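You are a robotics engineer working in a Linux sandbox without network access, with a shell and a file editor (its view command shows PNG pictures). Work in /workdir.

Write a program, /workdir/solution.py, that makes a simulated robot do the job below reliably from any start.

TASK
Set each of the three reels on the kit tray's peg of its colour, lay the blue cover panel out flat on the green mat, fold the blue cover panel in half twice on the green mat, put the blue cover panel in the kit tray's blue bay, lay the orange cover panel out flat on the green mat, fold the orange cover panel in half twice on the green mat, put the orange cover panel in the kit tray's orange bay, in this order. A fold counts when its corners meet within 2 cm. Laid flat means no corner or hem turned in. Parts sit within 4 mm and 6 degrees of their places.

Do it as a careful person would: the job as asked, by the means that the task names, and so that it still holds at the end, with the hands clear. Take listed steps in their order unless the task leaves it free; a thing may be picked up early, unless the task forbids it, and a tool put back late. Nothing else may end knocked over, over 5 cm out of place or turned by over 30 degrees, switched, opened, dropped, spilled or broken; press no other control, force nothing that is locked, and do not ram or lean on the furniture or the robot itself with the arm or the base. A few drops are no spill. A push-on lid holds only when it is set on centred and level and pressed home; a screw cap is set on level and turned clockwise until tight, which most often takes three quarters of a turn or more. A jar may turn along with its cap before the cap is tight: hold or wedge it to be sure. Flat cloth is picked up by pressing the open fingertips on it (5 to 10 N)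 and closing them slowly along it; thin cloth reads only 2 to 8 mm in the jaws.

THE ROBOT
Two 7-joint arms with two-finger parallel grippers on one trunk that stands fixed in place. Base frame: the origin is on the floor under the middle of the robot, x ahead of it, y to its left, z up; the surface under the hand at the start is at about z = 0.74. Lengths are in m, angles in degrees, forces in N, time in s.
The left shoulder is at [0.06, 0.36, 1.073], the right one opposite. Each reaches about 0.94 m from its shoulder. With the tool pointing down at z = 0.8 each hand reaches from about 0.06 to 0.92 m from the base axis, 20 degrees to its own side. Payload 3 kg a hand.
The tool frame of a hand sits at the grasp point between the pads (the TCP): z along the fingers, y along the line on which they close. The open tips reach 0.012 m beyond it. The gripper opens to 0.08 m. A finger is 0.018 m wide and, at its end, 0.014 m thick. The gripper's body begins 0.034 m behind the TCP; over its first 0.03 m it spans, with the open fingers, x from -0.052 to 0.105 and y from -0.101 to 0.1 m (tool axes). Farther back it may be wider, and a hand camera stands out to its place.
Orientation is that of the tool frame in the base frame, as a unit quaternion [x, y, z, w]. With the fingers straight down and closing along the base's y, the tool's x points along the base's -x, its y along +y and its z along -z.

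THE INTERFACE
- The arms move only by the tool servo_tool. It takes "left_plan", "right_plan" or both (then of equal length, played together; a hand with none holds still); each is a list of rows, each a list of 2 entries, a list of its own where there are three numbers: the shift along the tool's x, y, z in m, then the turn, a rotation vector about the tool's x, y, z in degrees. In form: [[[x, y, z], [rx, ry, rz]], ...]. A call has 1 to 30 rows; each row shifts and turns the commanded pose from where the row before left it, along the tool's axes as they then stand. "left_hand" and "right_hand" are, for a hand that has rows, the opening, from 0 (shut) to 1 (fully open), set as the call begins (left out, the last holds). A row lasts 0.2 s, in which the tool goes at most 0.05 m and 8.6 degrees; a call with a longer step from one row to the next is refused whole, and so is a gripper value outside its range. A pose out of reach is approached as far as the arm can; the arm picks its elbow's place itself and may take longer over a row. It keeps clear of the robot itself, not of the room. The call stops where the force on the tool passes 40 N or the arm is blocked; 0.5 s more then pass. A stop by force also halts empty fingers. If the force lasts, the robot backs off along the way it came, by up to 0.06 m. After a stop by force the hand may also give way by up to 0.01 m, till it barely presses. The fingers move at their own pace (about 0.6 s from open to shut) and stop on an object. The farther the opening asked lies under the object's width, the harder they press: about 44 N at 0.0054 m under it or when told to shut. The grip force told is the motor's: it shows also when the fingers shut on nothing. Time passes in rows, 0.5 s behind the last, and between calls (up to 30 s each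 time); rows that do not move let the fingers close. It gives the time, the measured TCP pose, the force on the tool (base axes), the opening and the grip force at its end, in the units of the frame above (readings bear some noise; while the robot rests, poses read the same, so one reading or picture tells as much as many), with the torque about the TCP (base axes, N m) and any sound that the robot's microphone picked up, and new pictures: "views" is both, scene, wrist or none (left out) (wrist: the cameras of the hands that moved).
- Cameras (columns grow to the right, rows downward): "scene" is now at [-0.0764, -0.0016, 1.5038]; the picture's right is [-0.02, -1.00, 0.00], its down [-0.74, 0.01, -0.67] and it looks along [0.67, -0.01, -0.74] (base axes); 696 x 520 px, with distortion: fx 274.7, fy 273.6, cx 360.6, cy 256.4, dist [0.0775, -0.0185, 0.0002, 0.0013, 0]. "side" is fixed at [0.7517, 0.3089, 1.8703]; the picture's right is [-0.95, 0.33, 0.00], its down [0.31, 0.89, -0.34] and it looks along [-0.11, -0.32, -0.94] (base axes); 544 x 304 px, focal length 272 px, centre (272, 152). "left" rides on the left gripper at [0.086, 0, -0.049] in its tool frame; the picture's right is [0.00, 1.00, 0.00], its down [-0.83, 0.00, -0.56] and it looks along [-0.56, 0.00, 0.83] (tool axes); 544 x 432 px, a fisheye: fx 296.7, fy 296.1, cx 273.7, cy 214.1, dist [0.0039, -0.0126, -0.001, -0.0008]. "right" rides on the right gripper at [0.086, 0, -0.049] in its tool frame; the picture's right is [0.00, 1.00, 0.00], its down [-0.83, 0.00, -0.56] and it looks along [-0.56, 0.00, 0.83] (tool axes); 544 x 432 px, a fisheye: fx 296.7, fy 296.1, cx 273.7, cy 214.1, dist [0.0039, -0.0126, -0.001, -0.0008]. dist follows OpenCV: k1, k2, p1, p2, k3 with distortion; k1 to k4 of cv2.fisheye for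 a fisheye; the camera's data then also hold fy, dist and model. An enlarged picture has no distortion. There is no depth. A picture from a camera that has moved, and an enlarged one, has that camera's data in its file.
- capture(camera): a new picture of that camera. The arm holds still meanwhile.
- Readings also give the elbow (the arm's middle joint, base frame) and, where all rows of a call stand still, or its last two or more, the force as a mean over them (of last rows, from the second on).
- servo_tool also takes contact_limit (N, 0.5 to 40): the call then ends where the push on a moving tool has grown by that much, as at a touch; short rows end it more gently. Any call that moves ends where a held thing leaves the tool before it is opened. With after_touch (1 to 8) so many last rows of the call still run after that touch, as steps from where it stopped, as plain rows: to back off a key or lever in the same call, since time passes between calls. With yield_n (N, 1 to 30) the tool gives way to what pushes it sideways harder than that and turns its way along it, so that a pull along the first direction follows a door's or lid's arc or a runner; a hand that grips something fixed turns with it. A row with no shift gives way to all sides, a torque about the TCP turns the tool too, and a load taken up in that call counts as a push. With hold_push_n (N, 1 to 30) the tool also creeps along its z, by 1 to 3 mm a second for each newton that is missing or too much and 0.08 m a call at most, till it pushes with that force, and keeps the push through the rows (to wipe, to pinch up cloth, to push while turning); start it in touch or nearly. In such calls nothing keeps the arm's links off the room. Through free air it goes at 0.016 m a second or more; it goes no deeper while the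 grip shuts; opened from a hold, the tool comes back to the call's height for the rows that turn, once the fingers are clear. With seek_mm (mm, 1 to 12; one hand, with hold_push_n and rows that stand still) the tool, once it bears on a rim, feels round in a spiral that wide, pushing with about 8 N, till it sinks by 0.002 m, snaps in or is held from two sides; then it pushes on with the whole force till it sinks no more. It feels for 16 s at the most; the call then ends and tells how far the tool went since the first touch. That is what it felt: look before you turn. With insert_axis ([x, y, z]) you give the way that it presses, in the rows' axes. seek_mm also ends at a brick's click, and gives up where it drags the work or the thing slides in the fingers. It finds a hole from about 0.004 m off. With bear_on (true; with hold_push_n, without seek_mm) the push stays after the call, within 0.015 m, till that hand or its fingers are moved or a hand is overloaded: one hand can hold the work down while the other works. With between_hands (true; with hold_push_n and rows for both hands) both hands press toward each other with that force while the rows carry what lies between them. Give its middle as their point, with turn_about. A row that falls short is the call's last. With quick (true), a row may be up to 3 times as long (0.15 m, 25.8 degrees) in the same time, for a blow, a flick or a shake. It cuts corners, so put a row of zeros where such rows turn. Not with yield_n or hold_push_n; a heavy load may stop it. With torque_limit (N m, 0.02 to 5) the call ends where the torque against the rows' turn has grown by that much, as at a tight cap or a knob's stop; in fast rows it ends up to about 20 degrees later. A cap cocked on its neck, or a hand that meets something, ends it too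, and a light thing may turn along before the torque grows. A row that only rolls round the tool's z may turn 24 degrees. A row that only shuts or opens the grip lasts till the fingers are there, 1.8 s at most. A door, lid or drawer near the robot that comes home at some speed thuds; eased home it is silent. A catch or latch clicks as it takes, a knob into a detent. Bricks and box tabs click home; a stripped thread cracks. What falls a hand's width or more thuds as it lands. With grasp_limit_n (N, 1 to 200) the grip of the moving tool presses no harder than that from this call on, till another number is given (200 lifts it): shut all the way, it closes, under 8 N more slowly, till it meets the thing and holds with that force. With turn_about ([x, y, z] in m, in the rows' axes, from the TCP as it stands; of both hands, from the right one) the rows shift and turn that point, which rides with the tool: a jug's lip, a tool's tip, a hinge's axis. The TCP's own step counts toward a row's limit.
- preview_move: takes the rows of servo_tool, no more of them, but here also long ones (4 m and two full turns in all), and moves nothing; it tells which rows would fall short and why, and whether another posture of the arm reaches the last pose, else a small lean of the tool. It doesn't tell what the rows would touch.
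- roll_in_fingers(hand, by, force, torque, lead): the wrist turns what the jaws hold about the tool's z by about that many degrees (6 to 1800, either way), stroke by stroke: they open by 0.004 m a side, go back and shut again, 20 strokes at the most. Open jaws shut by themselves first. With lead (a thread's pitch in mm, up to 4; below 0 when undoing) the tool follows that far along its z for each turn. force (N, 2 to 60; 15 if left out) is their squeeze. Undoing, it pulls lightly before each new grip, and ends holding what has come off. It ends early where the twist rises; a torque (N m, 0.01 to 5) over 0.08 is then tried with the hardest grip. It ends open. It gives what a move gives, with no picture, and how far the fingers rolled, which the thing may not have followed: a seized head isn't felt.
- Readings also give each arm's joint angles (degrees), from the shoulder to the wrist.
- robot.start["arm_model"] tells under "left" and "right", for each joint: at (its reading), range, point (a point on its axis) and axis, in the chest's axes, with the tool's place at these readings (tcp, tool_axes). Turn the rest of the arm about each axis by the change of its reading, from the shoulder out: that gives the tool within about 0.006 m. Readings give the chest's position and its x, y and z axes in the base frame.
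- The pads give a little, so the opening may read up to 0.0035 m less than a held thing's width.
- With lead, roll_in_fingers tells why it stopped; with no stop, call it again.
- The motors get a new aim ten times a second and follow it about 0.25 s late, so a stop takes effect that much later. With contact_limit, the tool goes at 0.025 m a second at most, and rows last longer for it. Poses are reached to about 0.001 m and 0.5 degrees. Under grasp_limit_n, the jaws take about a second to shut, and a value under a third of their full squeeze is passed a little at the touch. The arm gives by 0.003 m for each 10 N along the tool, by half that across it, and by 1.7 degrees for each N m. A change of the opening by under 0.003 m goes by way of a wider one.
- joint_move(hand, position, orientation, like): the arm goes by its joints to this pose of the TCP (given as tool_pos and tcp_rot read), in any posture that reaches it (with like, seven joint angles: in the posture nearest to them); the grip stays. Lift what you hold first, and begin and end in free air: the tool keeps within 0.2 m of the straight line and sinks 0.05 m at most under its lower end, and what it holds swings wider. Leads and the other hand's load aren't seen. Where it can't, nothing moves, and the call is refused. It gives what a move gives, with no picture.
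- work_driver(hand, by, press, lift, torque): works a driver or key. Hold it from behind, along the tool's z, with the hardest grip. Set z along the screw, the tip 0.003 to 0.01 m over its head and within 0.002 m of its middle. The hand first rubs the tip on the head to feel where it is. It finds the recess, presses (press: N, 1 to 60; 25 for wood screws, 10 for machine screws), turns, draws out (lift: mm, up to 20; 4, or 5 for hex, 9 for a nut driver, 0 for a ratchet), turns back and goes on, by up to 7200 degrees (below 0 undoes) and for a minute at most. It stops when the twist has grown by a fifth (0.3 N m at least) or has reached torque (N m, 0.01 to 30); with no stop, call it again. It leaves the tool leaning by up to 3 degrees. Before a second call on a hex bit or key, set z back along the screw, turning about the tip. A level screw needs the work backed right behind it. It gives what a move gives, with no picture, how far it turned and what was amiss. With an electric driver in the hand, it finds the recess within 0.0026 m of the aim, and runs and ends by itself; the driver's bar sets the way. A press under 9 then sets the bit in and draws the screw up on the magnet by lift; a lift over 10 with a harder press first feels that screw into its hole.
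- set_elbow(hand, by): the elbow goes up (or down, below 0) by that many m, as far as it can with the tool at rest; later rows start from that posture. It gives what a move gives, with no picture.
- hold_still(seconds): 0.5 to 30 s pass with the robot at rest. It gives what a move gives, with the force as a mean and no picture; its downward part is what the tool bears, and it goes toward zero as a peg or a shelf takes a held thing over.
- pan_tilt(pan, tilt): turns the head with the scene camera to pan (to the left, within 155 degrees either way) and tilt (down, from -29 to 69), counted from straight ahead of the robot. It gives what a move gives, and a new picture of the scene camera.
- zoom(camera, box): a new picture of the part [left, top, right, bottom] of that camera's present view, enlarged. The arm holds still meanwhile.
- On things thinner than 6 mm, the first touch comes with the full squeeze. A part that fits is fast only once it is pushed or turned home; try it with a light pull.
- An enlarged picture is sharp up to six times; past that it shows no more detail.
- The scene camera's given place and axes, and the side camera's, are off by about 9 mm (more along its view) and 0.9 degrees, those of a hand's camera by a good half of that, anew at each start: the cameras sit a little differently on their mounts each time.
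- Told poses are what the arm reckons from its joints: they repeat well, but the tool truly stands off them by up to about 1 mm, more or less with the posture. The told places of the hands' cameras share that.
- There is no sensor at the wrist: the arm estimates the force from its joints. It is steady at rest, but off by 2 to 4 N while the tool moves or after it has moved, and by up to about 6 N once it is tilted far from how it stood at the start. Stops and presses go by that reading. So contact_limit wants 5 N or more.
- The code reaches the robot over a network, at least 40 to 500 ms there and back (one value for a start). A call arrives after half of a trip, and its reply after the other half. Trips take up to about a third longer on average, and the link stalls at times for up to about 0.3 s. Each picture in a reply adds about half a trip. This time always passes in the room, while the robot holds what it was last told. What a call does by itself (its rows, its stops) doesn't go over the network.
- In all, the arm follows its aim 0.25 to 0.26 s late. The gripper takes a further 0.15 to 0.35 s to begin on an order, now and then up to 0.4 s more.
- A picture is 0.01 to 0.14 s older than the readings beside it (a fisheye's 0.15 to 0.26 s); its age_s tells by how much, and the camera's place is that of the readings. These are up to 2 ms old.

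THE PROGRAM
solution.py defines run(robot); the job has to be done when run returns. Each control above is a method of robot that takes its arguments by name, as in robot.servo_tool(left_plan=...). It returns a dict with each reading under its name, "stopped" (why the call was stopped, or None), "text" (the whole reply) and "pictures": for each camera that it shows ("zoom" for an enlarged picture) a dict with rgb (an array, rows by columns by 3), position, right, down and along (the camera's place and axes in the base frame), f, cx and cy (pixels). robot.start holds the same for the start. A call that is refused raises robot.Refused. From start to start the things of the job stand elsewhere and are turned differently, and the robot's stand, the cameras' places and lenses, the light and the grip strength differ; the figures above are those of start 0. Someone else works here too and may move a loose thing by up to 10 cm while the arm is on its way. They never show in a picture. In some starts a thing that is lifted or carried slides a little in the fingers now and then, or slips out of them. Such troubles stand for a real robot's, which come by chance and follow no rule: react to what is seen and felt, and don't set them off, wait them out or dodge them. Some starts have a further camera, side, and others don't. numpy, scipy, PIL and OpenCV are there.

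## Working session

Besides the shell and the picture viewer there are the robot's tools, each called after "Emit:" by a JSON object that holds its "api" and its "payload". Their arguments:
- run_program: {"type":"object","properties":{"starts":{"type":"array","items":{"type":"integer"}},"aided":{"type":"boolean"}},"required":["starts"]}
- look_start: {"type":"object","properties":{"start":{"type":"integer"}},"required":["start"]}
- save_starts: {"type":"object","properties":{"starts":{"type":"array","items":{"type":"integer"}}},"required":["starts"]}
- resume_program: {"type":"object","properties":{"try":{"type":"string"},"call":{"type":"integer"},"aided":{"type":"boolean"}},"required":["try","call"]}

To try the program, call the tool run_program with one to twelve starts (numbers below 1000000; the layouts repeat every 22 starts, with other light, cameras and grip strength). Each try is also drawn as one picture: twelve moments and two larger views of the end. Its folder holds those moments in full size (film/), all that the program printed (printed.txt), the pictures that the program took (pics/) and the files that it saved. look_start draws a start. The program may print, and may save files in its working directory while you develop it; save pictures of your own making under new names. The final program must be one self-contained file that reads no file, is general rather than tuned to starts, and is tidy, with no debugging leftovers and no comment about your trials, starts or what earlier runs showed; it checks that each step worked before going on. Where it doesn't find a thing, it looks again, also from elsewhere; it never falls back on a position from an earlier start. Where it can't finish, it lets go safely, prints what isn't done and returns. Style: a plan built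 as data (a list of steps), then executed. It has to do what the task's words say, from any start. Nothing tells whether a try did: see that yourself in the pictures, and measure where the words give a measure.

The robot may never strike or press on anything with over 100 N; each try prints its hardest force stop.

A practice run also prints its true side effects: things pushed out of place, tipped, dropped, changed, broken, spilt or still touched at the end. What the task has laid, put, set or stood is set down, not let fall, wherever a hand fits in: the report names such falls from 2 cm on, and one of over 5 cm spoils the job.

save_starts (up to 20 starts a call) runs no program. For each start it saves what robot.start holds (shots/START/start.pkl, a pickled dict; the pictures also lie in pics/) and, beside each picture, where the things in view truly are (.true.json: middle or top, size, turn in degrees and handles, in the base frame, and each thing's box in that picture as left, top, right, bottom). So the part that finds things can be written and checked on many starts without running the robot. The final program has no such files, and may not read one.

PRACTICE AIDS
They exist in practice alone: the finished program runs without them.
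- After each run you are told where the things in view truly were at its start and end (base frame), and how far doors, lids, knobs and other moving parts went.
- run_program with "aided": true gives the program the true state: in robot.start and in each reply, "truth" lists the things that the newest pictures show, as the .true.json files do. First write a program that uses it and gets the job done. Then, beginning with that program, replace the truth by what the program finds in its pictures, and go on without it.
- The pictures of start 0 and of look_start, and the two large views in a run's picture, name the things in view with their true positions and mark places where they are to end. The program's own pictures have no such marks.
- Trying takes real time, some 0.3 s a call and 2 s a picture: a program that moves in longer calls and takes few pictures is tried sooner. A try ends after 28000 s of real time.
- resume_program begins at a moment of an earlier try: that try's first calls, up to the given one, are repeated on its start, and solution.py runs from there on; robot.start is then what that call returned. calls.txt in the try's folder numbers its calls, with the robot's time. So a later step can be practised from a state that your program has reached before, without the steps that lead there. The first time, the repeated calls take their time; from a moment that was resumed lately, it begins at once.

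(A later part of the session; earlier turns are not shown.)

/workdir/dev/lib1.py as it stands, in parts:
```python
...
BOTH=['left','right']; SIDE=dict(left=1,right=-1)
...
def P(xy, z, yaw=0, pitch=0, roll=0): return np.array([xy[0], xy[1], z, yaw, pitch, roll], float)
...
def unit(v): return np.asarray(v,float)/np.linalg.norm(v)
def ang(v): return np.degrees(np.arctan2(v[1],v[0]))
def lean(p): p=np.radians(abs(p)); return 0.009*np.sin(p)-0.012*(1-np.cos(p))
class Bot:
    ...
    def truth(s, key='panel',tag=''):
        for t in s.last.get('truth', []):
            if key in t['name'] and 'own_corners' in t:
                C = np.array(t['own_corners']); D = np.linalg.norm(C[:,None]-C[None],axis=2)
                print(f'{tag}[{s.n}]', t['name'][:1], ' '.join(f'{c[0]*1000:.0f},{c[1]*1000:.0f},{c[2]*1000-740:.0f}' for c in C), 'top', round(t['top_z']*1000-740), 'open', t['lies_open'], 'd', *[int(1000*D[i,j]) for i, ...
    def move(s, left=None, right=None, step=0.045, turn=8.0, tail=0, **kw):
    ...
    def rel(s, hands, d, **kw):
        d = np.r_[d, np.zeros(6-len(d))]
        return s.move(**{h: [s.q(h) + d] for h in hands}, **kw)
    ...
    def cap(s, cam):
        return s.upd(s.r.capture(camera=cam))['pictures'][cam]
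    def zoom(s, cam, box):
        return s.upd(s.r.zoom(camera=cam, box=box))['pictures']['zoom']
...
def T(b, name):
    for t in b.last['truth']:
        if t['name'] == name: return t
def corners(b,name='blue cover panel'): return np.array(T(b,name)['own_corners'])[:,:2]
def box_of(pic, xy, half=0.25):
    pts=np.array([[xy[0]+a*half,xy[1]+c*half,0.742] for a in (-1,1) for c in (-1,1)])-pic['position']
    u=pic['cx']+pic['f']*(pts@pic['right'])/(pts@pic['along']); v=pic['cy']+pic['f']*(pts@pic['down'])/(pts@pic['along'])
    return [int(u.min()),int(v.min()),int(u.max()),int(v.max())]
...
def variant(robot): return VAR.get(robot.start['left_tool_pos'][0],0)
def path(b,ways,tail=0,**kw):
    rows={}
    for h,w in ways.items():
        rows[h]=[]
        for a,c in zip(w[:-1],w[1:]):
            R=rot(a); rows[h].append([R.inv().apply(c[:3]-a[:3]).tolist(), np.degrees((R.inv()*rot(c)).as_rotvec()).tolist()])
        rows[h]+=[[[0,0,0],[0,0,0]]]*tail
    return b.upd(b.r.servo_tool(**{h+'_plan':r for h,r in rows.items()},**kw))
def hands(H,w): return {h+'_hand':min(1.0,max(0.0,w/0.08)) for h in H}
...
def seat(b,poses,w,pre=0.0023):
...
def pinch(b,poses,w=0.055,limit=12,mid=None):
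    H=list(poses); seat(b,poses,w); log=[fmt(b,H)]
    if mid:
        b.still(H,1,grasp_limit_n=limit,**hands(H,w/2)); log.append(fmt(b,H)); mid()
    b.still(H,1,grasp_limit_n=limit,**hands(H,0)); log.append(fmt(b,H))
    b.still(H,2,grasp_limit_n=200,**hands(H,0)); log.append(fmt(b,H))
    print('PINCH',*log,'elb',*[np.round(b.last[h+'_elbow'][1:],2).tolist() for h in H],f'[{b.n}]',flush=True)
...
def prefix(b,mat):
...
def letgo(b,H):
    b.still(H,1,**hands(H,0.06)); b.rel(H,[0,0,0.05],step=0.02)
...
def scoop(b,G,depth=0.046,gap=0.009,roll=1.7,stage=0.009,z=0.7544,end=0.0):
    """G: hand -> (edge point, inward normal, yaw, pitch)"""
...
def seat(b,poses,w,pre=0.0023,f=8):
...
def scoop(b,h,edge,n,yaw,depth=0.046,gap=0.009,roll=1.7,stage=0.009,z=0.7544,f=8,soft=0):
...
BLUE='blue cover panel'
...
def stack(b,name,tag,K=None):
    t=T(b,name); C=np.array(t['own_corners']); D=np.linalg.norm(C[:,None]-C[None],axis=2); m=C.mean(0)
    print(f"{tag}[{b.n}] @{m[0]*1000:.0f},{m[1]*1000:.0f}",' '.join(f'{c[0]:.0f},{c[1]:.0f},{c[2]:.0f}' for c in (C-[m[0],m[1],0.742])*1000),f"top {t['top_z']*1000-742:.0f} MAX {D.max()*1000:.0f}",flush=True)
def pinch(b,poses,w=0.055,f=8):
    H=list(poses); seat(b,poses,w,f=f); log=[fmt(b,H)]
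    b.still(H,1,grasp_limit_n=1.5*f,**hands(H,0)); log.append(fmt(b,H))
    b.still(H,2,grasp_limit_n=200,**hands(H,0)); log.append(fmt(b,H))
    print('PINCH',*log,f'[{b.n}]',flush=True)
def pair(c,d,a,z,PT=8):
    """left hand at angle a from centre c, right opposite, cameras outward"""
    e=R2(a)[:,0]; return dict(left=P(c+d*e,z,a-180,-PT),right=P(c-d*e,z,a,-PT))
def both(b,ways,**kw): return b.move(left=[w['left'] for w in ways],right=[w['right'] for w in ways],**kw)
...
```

View /workdir/dev/s.png

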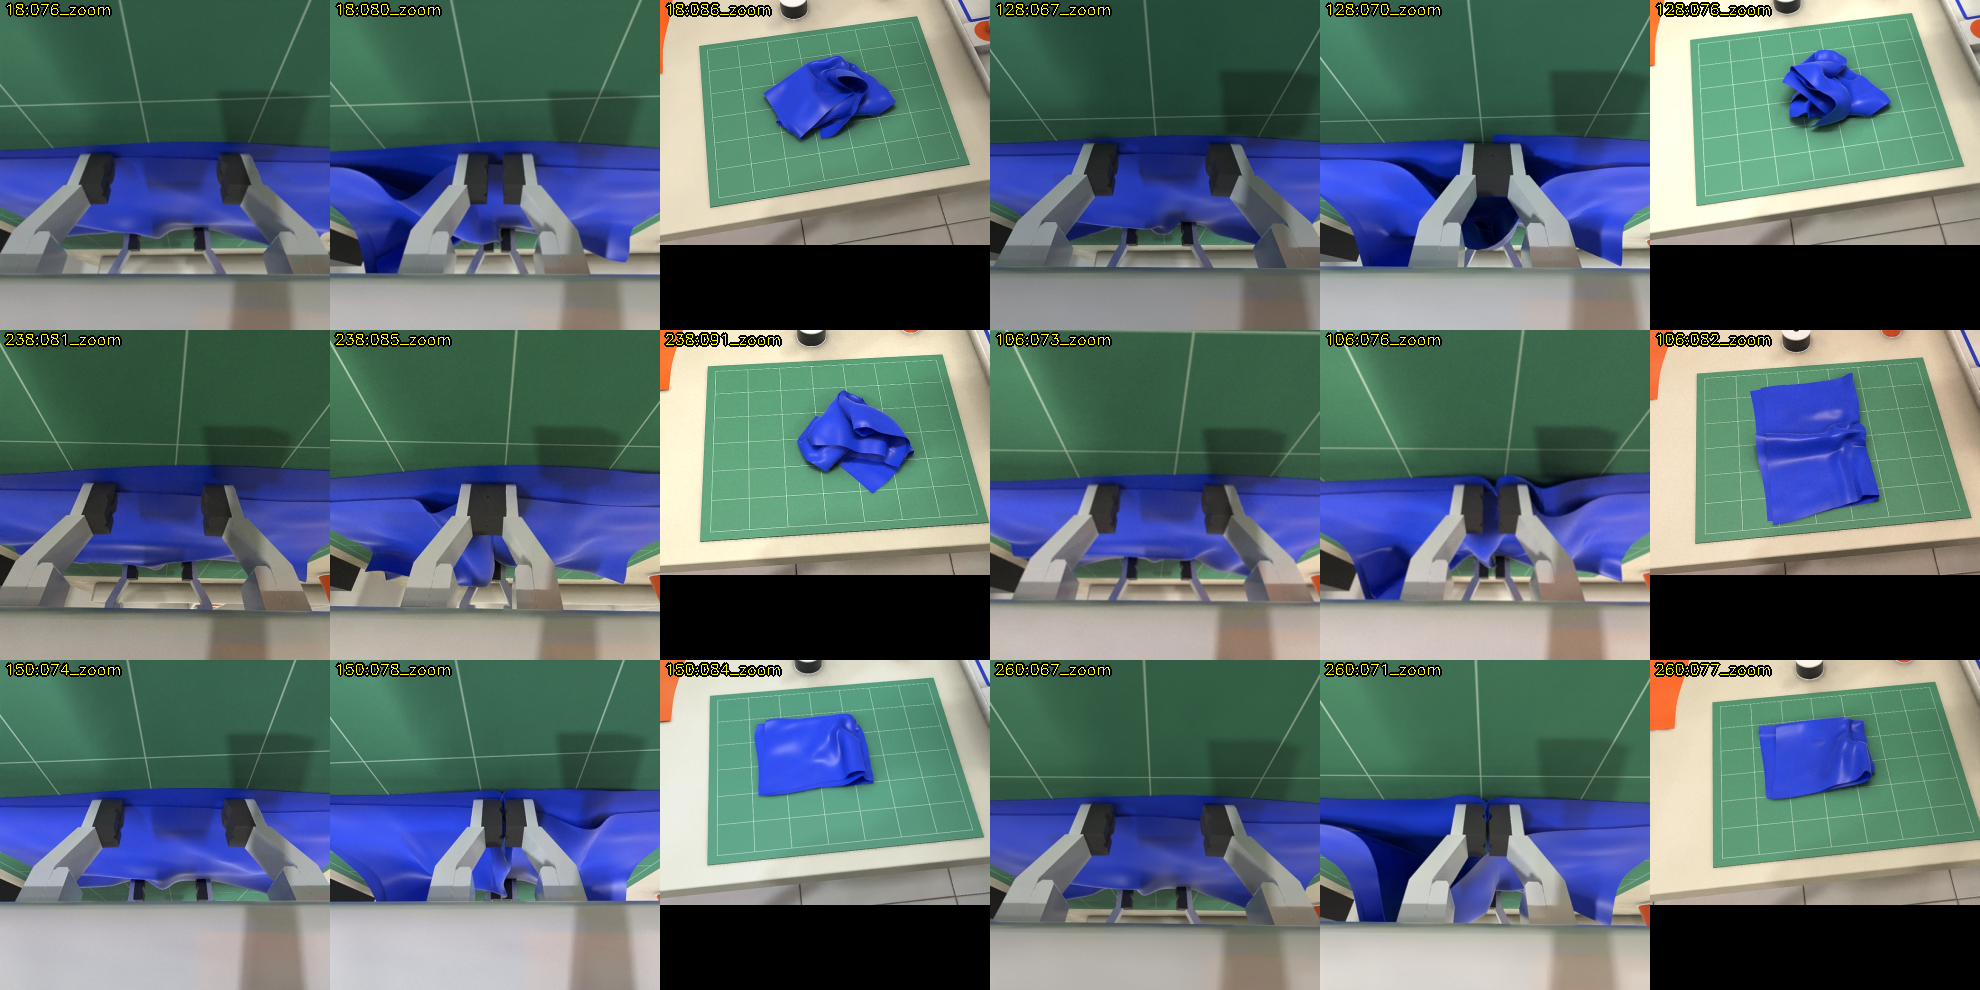

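```bash
cd /workdir; cat dev/e10.py; cat runs/035_start*/printed.txt | grep -v PINCH | cut -c1-200 | head -80
```

```text
BLUE='blue cover panel'
def zig(b,mat,box,name=BLUE,depth=0.046,off=0.082,**kw):
    h='right'
    C=corners(b,name); C=C[np.argsort(C[:,0])]; A=C[:2].mean(0); B=C[2:].mean(0); u=unit(B-A); a=ang(u); n=np.array([-u[1],u[0]])
    E=A+n*off+u*0.007
    b.move(right=[P(E+[0,-0.03],0.86,a+90)])
    scoop(b,h,E,u,a+90,depth=depth,**kw); b.zoom(h,[130,150,414,432]); b.truth(name,'scooped')
    go=lambda way,o=mat+[-0.08,-0.085]: b.move(right=[P(o+[x,off],0.754+z,90) for x,z in way],step=0.025)
    go([(0.01,0.06),(-0.03,0.2),(-0.06,0.26),(-0.02,0.215),(0.07,0.17),(0.19,0.075)]); b.cap(h); b.truth(name,'flipped')
    C=np.array(T(b,name)['own_corners']); K=C[np.argsort(C[:,2])[:2],:2].mean(0)+[0,-0.005]
    go([(0.14,0.10),(0.095,0.07),(0.06,0.025),(depth+0.007,0.012)],K)
    b.rel([h],[-0.028,0,0],step=0.01,**hands([h],0.06)); b.rel([h],[0,0,0.06]); b.cap(h); b.truth(name,'free')
    pat(b,h,K+[0.03,off],90,0.756)
    park(b,mat); snap(b,'patted',box,name)
def carry(b,mat,how,name=BLUE,depth=0.046,**kw):
    h='right'; K=corners(b,name).mean(0); b.cap('scene'); bay=T(b,"kit tray's blue bay"); c=np.array(bay['top'][:2]); out=unit(c-np.array(T(b,'kit tray')['centre'][:2]))
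    if how=='side':
        n=np.array([0,1.]); E=K+[0.07,-0.003]; yaw=180; L=0.17; m=np.array([-out[1],out[0]])
    else:
        n=np.array([-1.,0]); E=K+[0.135,0.08]; yaw=90; L=0.14; m=-out
    b.move(right=[P(E,0.86,yaw)])
    kw['roll']=kw.get('roll',1.7)+0.7
    scoop(b,h,E,n,yaw,depth=depth,**kw); b.zoom(h,[130,150,414,432]); b.truth(name,'scooped')
    g=b.q(h)[:2]; y2=yaw+(ang(m)-ang(n)+180)%360-180; F=L-depth; e=c-m*(L/2-depth-0.005)
    b.move(right=[P(g+n*0.02,0.80,yaw),P(g+n*0.07,0.96,yaw),P(e+m*(F+0.005),0.96,y2)],step=0.025)
    b.move(right=[P(e+m*F*s,0.764+F*z,y2) for s,z in ((1.05,1.26),(0.65,0.69),(0.12,0.17),(0,0))],step=0.02)
    b.rel([h],-m*0.02,step=0.01,**hands([h],0.045)); b.rel([h],[0,0,0.09]); b.cap(h); b.truth(name,'in bay')
def midline(b,mat,box,f,name=BLUE):
    C=corners(b,name); M=C.mean(0); S=M+[0,-0.018]; Q=M+[0,-0.152]
    b.move(left=[P(S+[0,0.04],0.87,-90,-8)],right=[P(Q-[0,0.04],0.87,90,-8)])
    seat(b,dict(left=P(S,0.7540+lean(8),-90,-8),right=P(Q,0.756+lean(8),90,-8)),0.055,f=f); log=[fmt(b,BOTH)]
    b.still(BOTH,1,grasp_limit_n=12+f,**hands(BOTH,0)); log.append(fmt(b,BOTH))
    b.still(BOTH,2,grasp_limit_n=200,**hands(BOTH,0)); log.append(fmt(b,BOTH)); print(*log)
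    b.zoom('left',[130,150,414,432]); b.truth(name,'pinched')
    d=0.067
    mv=lambda way: b.move(**{h:[P(mat+[-x,0.1+d*SIDE[h]],z,-90*SIDE[h],-8) for x,z in way] for h in BOTH},step=0.025)
    mv([(0,0.80),(0,0.885)]); b.cap('left'); b.truth(name,'lifted')
    mv([(-0.11,0.89),(-0.08,0.86),(0.03,0.778),(0.06,0.767)]); letgo(b,BOTH); park(b,mat); snap(b,'fold2',box,name)
def run(robot):
    V=variant(robot); print('variant',V)
    b = Bot(robot); mat=np.array(T(b,'green mat')['top'][:2]); BOX=box_of(robot.start['pictures']['scene'],mat,0.2)
    prefix(b,mat)
    b.cap('scene')
    if V<2:
        fold1(b,mat,cy=0.17); snap(b,'fold1',None,BLUE); midline(b,mat,BOX,[8,18][V]); return
    fold1(b,mat,-1)
    snap(b,'fold1',BOX,BLUE)
    kw=[{},dict(stage=0.0045,f=12,roll=1.2),dict(soft=3,f=15,roll=1.2)][V//2-1]
    zig(b,mat,BOX,**kw)
    carry(b,mat,['side','crease'][V%2],**kw)
variant 4
fold1 t90[39] b 343,-170,2 358,-168,3 640,-160,2 625,-169,2 top 15 open 0.53 d 15 282 17 282 297 267
SCOOP 55.3:12:0.3 M-0.07 r1.1 50.1:11:-1.1 45.0:11:-1.4 38.7:12:-2.3 36.9:3:-0.0 29.6:2:-1.6 26.9:6:0.2 22.4:7:0.5 21.5:4:1.3 12.2:-0:-1.0! 12.9:5:2.7 3.2:8:-0.6 2.2:4:1.4 2.2:5:1.4! [59]
scooped[60] b 348,-148,2 361,-150,6 637,-163,3 625,-169,2 top 28 open 0.49 d 13 276 13 277 289 264
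flipped[62] b 553,-159,68 564,-154,75 391,-156,2 397,-155,6 top 100 open 0.38 d 13 187 7 167 174 180
free[66] b 384,-140,4 394,-146,14 391,-156,2 397,-156,7 top 38 open 0.26 d 15 15 7 20 17 12
STOP 70 stopped in row 11 (right hand): the arm was blocked (forearm on something outsid
patted t156[71] b 379,-145,2 394,-150,3 391,-156,2 397,-157,3 top 24 open 0.27 d 15 6 6 21 16 7
SCOOP 55.1:13:-0.5 M-0.25 r1.8 50.2:13:-0.2 45.6:12:-0.5 40.7:12:-0.7 34.5:12:-1.0 31.6:13:-0.8 29.9:12:0.8 22.4:10:0.1 20.8:13:0.6 14.2:1:-1.6! 8.2:6:-3.2 3.4:6:-4.3 3.4:7:-2.5 3.5:7:-2.4 [91]
scooped[92] b 384,-137,2 415,-145,11 412,-145,2 414,-144,8 top 39 open 0.24 d 33 9 6 31 29 3
STOP 94 stopped in row 10 (right hand): the arm was blocked (forearm on something outsid
STOP 95 stopped in row 2 (right hand): the arm was blocked (forearm on something outside
STOP 96 stopped in row 2 (right hand): the arm was blocked (forearm on something outside
in bay[97] b 605,-500,4 626,-506,4 660,-534,4 632,-515,4 top 33 open 0.27 d 21 44 33 30 64 10
variant 5
fold1 t73[37] b 336,-154,2 340,-150,3 621,-171,3 618,-166,2 top 20 open 0.52 d 5 281 5 282 285 278
SCOOP 54.9:13:-0.9 M-0.16 r1.2 50.2:11:-1.7 45.0:13:-1.8 41.1:12:-0.1 36.4:25:-0.4 29.6:10:-1.3 27.3:35:-0.5 25.7:12:0.7 16.9:10:-0.2 16.4:1:1.8! 11.2:24:0.8 4.9:4:-0.4! 2.3:4:1.0 2.3:1:0.8 [57]
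scooped[58] b 346,-137,4 350,-135,9 621,-171,3 618,-166,2 top 28 open 0.48 d 6 273 5 273 277 269
flipped[60] b 562,-159,70 562,-153,72 393,-166,2 383,-152,2 top 99 open 0.39 d 6 183 17 191 182 192
free[64] b 394,-159,3 398,-155,4 393,-166,2 383,-152,3 top 35 open 0.28 d 5 12 17 13 7 15
STOP 68 stopped in row 11 (right hand): the arm was blocked (forearm on something outsid
patted t124[69] b 397,-163,3 404,-162,4 393,-166,2 383,-152,2 top 27 open 0.29 d 7 11 17 17 5 23
SCOOP 55.4:12:0.0 M0.19 r1.7 50.2:12:-0.9 48.4:12:-0.4 41.1:11:-1.7 36.7:11:-1.3 34.3:11:0.0 27.3:12:-1.2 20.5:12:-2.1 21.1:13:-0.2 13.5:12:-1.8 10.7:12:-1.6 8.1:12:0.1 7.5:12:1.1 7.5:12:1.1 [87]
scooped[88] b 396,-164,3 405,-161,4 395,-166,2 383,-152,2 top 35 open 0.24 d 9 11 18 17 2 23
STOP 89 stopped in row 24 (right hand): the arm was blocked (forearm on something outsid
STOP 90 stopped in row 6 (right hand): the arm was blocked (forearm on something outside
STOP 91 stopped in row 2 (right hand): the arm was blocked (forearm on something outside
in bay[93] b 607,-515,22 572,-501,32 603,-513,29 600,-501,34 top 83 open 0.19 d 39 33 13 19 8 28
variant 6
fold1 t75[39] b 345,-171,2 358,-170,3 640,-160,3 627,-166,2 top 17 open 0.53 d 13 282 14 282 295 269
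SCOOP 54.6:14:-0.4 M-0.14 r1.2 40.6:12:2.2 26.5:9:5.1 3.9:1:1.1! 2.3:2:0.5 [48]
scooped[49] b 355,-156,13 378,-161,39 640,-160,3 627,-166,2 top 44 open 0.48 d 35 264 14 272 285 251
flipped[51] b 561,-164,65 577,-168,99 392,-154,2 398,-155,6 top 112 open 0.38 d 37 209 7 173 180 202
free[55] b 386,-138,2 400,-149,11 392,-154,2 398,-155,7 top 47 open 0.27 d 19 13 7 21 17 7
STOP 59 stopped in row 11 (right hand): the arm was blocked (forearm on something outsid
patted t112[60] b 387,-140,3 405,-154,4 392,-154,2 398,-156,4 top 24 open 0.27 d 22 13 6 19 14 7
SCOOP 55.4:13:0.7 M-0.19 r1.7 44.5:11:4.1 24.6:15:3.9 18.3:15:8.0 8.2:20:2.4 [70]
scooped[71] b 392,-125,26 415,-104,46 418,-149,12 410,-131,25 top 46 open 0.23 d 37 56 23 18 38 34
STOP 73 stopped in row 10 (right hand): the arm was blocked; the commanded pose is now t
STOP 75 stopped in row 2 (right hand): the arm was blocked; the commanded pose is now th
in bay[76] b 617,-505,18 639,-517,20 661,-534,4 635,-519,4 top 29 open 0.27 d 25 32 30 26 54 16
variant 7
fold1 t81[39] b 344,-171,2 360,-168,3 641,-159,2 626,-169,2 top 15 open 0.52 d 16 281 18 282 297 266
SCOOP 55.0:14:-0.3 M-0.22 r1.1 40.5:12:0.9 11.2:5:-3.8 8.3:11:-4.2! 2.5:6:-6.7 [48]
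scooped[49] b 352,-130,7 361,-147,4 635,-160,3 624,-168,2 top 30 open 0.47 d 19 274 13 274 284 263
flipped[51] b 551,-119,72 560,-147,76 393,-165,2 399,-165,4 top 101 open 0.39 d 29 183 6 172 178 177
free[55] b 396,-146,3 409,-161,4 393,-165,2 399,-165,3 top 33 open 0.27 d 19 16 6 19 19 10
STOP 59 stopped in row 11 (right hand): the arm was blocked (forearm on something outsid
patted t120[60] b 396,-150,3 413,-159,4 393,-165,2 399,-165,4 top 23 open 0.28 d 19 20 6 15 15 15
SCOOP 55.0:14:-0.7 M0.02 r1.6 39.5:16:0.8 25.7:20:3.4 19.2:17:5.9 3.5:18:-1.5 [70]
scooped[71] b 397,-154,3 415,-163,4 394,-165,2 400,-165,3 top 39 open 0.22 d 20 21 6 11 11 15
STOP 72 stopped in row 23 (right hand): the arm was blocked (forearm on something outsid
STOP 73 stopped in row 6 (right hand): the arm was blocked (forearm on something outside
in bay[76] b 588,-504,26 587,-500,27 603,-480,4 607,-483,16 top 81 open 0.22 d 4 34 13 30 35 28
variant 0
SHORT left [ 0.374  0.202  0.917 -0.099 -7.796 -0.234] [ 0.372  0.015  0.765  0.    -8.     0.   ] ['right hand out of reach, approached as far as the arm can: row 17 (row 17: the arm is stretched; sh
variant 1
SHORT left [ 0.372  0.201  0.917  0.024 -8.025 -0.339] [ 0.373  0.015  0.765  0.    -8.     0.   ] ['right hand out of reach, approached as far as the arm can: row 17 (row 17: the arm is stretched; sh
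variant 2
fold1 t70[38] b 343,-171,2 360,-168,3 641,-157,2 625,-168,2 top 15 open 0.52 d 17 281 19 282 298 265
SCOOP 55.1:8:0.1 M-0.25 r1.3 45.6:7:0.4 39.1:8:0.3 25.8:8:-2.1 17.9:9:-0.6 8.0:3:-1.6! 2.3:-1:0.4! 2.3:1:0.4 [52]
scooped[53] b 356,-158,9 366,-147,29 638,-159,3 625,-168,2 top 31 open 0.47 d 24 273 15 269 282 261
flipped[55] b 548,-150,60 554,-141,86 395,-161,2 401,-163,9 top 105 open 0.38 d 28 180 9 156 163 172
free[59] b 396,-157,3 410,-158,12 395,-161,2 400,-164,5 top 38 open 0.27 d 16 18 6 8 4 13
STOP 63 stopped in row 11 (right hand): the arm was blocked (forearm on something outsid
patted t113[64] b 398,-163,3 416,-168,4 395,-161,2 400,-164,3 top 23 open 0.27 d 18 22 5 2 3 16
SCOOP 54.3:6:0.3 M0.02 r2.4 45.6:3:-0.3 39.5:4:2.7 26.6:4:0.4 18.2:7:0.7 11.4:7:0.4 8.0:8:2.9 8.0:7:2.9 [76]
scooped[77] b 415,-155,5 428,-146,5 409,-156,6 417,-152,6 top 37 open 0.24 d 15 21 8 3 6 12
STOP 79 stopped in row 10 (right hand): the arm was blocked (forearm on something outsid
STOP 80 stopped in row 2 (right hand): the arm was blocked (forearm on something outside
STOP 81 stopped in row 2 (right hand): the arm was blocked (forearm on something outside
in bay[82] b 621,-524,4 636,-518,19 635,-532,19 621,-517,6 top 38 open 0.26 d 22 14 24 7 22 19
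variant 3
fold1 t79[39] b 335,-171,2 361,-170,3 642,-154,2 616,-181,2 top 16 open 0.55 d 26 281 37 281 307 255
SCOOP 55.5:10:0.2 M-0.07 r1.3 45.3:9:-0.8 38.7:8:1.4 26.7:6:-0.5 17.4:6:-1.1 10.5:9:0.9 7.5:10:1.5 7.5:10:1.5 [51]
scooped[52] b 343,-144,2 368,-145,33 640,-155,2 616,-181,2 top 36 open 0.49 d 39 273 35 275 297 252
flipped[54] b 546,-143,68 629,-94,53 388,-153,3 398,-164,10 top 110 open 0.39 d 97 253 16 160 171 245
free[58] b 377,-144,2 416,-153,37 387,-153,3 399,-164,10 top 39 open 0.27 d 53 44 17 30 13 33
STOP 62 stopped in row 11 (right hand): the arm was blocked; the commanded pose is now t
patted t120[63] b 380,-154,4 416,-162,7 387,-153,3 399,-164,10 top 27 open 0.28 d 36 30 17 22 7 17
```

```bash
cd /workdir && cat > dev/e16.py <<'E'
def fold1(b,mat,an=0.002,af=0.003,PT=8,name=BLUE,cy=0.07):
    C=corners(b,name); C=C[np.argsort(C[:,0])]; N=C[:2].mean(0); F=C[2:].mean(0); e=unit(F-N); n=np.array([-e[1],e[0]])
    R=F-0.006*e+af*n; L=N+0.024*e+an*n; d=np.linalg.norm(L-R)/2; z=0.7553+lean(PT); c=(L+R)/2; a=ang(L-R)%360
    both(b,[pair(c,d+0.02,a-20,0.87)])
    pinch(b,pair(c,d,a,z))
    end=mat+[0.008,cy-0.07]
    both(b,[pair(c,d,a,0.80)]+[pair(end+[0,y],d,180,z) for y,z in [(0.07,0.915),(0.21,0.92),(0.17,0.885),(0.04,0.78),(0,0.765)]],step=0.025)
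    letgo(b,BOTH)
    both(b,[pair(end,d,180,0.88),pair(end+[0.03,0.06],0.30,90,0.98)])
def offs(b,tag,name=BLUE):
    t=T(b,name); C=np.array(t['own_corners'])[:,:2]; u=unit(C[2]-C[1]); n=np.array([-u[1],u[0]]); F=np.array([u,n])
    a=F@(C[0]-C[1]); c=F@(C[3]-C[2])
    print(f"{tag}[{b.n}] near {a[0]*1000:.0f},{a[1]*1000:.0f} far {c[0]*1000:.0f},{c[1]*1000:.0f} ang {ang(u):.1f} top {t['top_z']*1000-742:.0f}",flush=True)
    return a,c,u,n,C
def classic(b,box,sg,off,depth=0.046,name=BLUE):
    h='right'; C=corners(b,name); u=unit(C[2]-C[1]); n=np.array([-u[1],u[0]]); yaw=ang(u)+90; m=u*sg
    A,B=(C[[0,1]],C[[2,3]]) if sg>0 else (C[[2,3]],C[[0,1]])
    E=A[np.argmin(A@m)]@m*m+(A.mean(0)@n-off)*n+u*0.006; Ln=(B.mean(0)-A.mean(0))@m; side=(B.mean(0)-A.mean(0))@n
    b.move(right=[P(E,0.86,yaw)]); scoop(b,h,E,m,yaw,depth=depth,ease=0)
    b.zoom(h,[130,150,414,432])
    o=A.mean(0)-off*n+u*0.006*0; r=Ln/2-depth; c=o+m*Ln/2
    way=[P(c-m*r*np.cos(t)+n*side*t/np.pi,0.758+0.85*r*np.sin(t)+0.008*t/np.pi,yaw) for t in np.linspace(0.3,np.pi,9)]
    b.move(right=way,step=0.02); b.cap('left'); stack(b,name,'held')
    q=b.q(h); path(b,{h:[q+np.r_[m*0.007*i,-0.0015*min(i,3),0,0,0] for i in range(10)]},right_hand=0.6)
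    b.rel([h],[0,0,0.06]); b.move(right=[P(c+[0,-0.25],0.95,90)]); b.zoom('scene',box); stack(b,name,'fold2')
    return m,n
def zig(b,mat,box,name=BLUE,depth=0.046,off=0.082):
    h='right'
    C=corners(b,name); C=C[np.argsort(C[:,0])]; A=C[:2].mean(0); B=C[2:].mean(0); u=unit(B-A); a=ang(u); n=np.array([-u[1],u[0]])
    E=A-n*off+u*0.003
    b.move(right=[P(E+[0,-0.03],0.86,a+90)])
    scoop(b,h,E,u,a+90,depth=depth,ease=0); b.zoom(h,[130,150,414,432])
    go=lambda way,o=mat+[-0.08,0.13]: b.move(right=[P(o+[x,-off],0.754+z,90) for x,z in way],step=0.025)
    go([(0.01,0.06),(-0.03,0.2),(-0.06,0.26),(-0.02,0.215),(0.07,0.17),(0.19,0.075)]); b.cap(h); b.truth(name,'flipped')
    C=np.array(T(b,name)['own_corners']); K=C[np.argsort(C[:,2])[:2],:2].mean(0)+[0,0.005]
    go([(0.14,0.10),(0.095,0.07),(0.06,0.025),(depth+0.002,0.012)],K)
    b.rel([h],[-0.028,0,0],step=0.01,**hands([h],0.06)); b.rel([h],[0,0,0.06]); b.move(right=[P(K+[0.1,-0.3],0.95,90)]); b.zoom('scene',box); stack(b,name,'fold2')
    return -u,n
def jog(b,box,out,along,name=BLUE):
    h='right'; C=corners(b,name); s=C@out
    if s.max()-s.min()<0.007: return
    yaw=(ang(out)+180+45)%180-45; p=out*(s.max()+0.009+0.006)+along*((C@along).mean()-0.02); d=-out*(s.max()-s.min()+0.006-0.001)
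    b.move(right=[P(p,0.82,yaw)],right_hand=0); seat(b,{h:P(p,0.7544,yaw)},0,f=5); q=b.q(h)
    path(b,{h:[q+np.r_[d*i/6,0,0,0,0] for i in range(7)]},tail=1); b.cap('left'); stack(b,name,'  pushing')
    b.move(right=[P(b.q(h)[:2]+out*0.01,0.758,yaw),P(b.q(h)[:2]+out*0.01,0.84,yaw)]); b.cap(h); stack(b,name,f'jog{out.round(0)}')
def run(robot):
    V=variant(robot); print('variant',V)
    b = Bot(robot); mat=np.array(T(b,'green mat')['top'][:2]); BOX=box_of(robot.start['pictures']['scene'],mat+[0,0.03],0.21)
    prefix(b,mat); b.cap('scene')
    fold1(b,mat,cy=0.05)
    b.zoom('scene',BOX); offs(b,'fold1')
    if V<9: m,n=classic(b,BOX,[1,-1][V%2],[0.082,0.062,0.072][V//3])
    else: m,n=zig(b,mat,BOX)
    jog(b,BOX,m,n); jog(b,BOX,n,m)
    b.move(right=[P(mat+[0.0,-0.25],0.95,90)]); b.zoom('scene',BOX)
E
cat dev/lib1.py dev/e16.py > solution.py; python3 -c "import ast;ast.parse(open('solution.py').read())"
```

```text
(no output)
```

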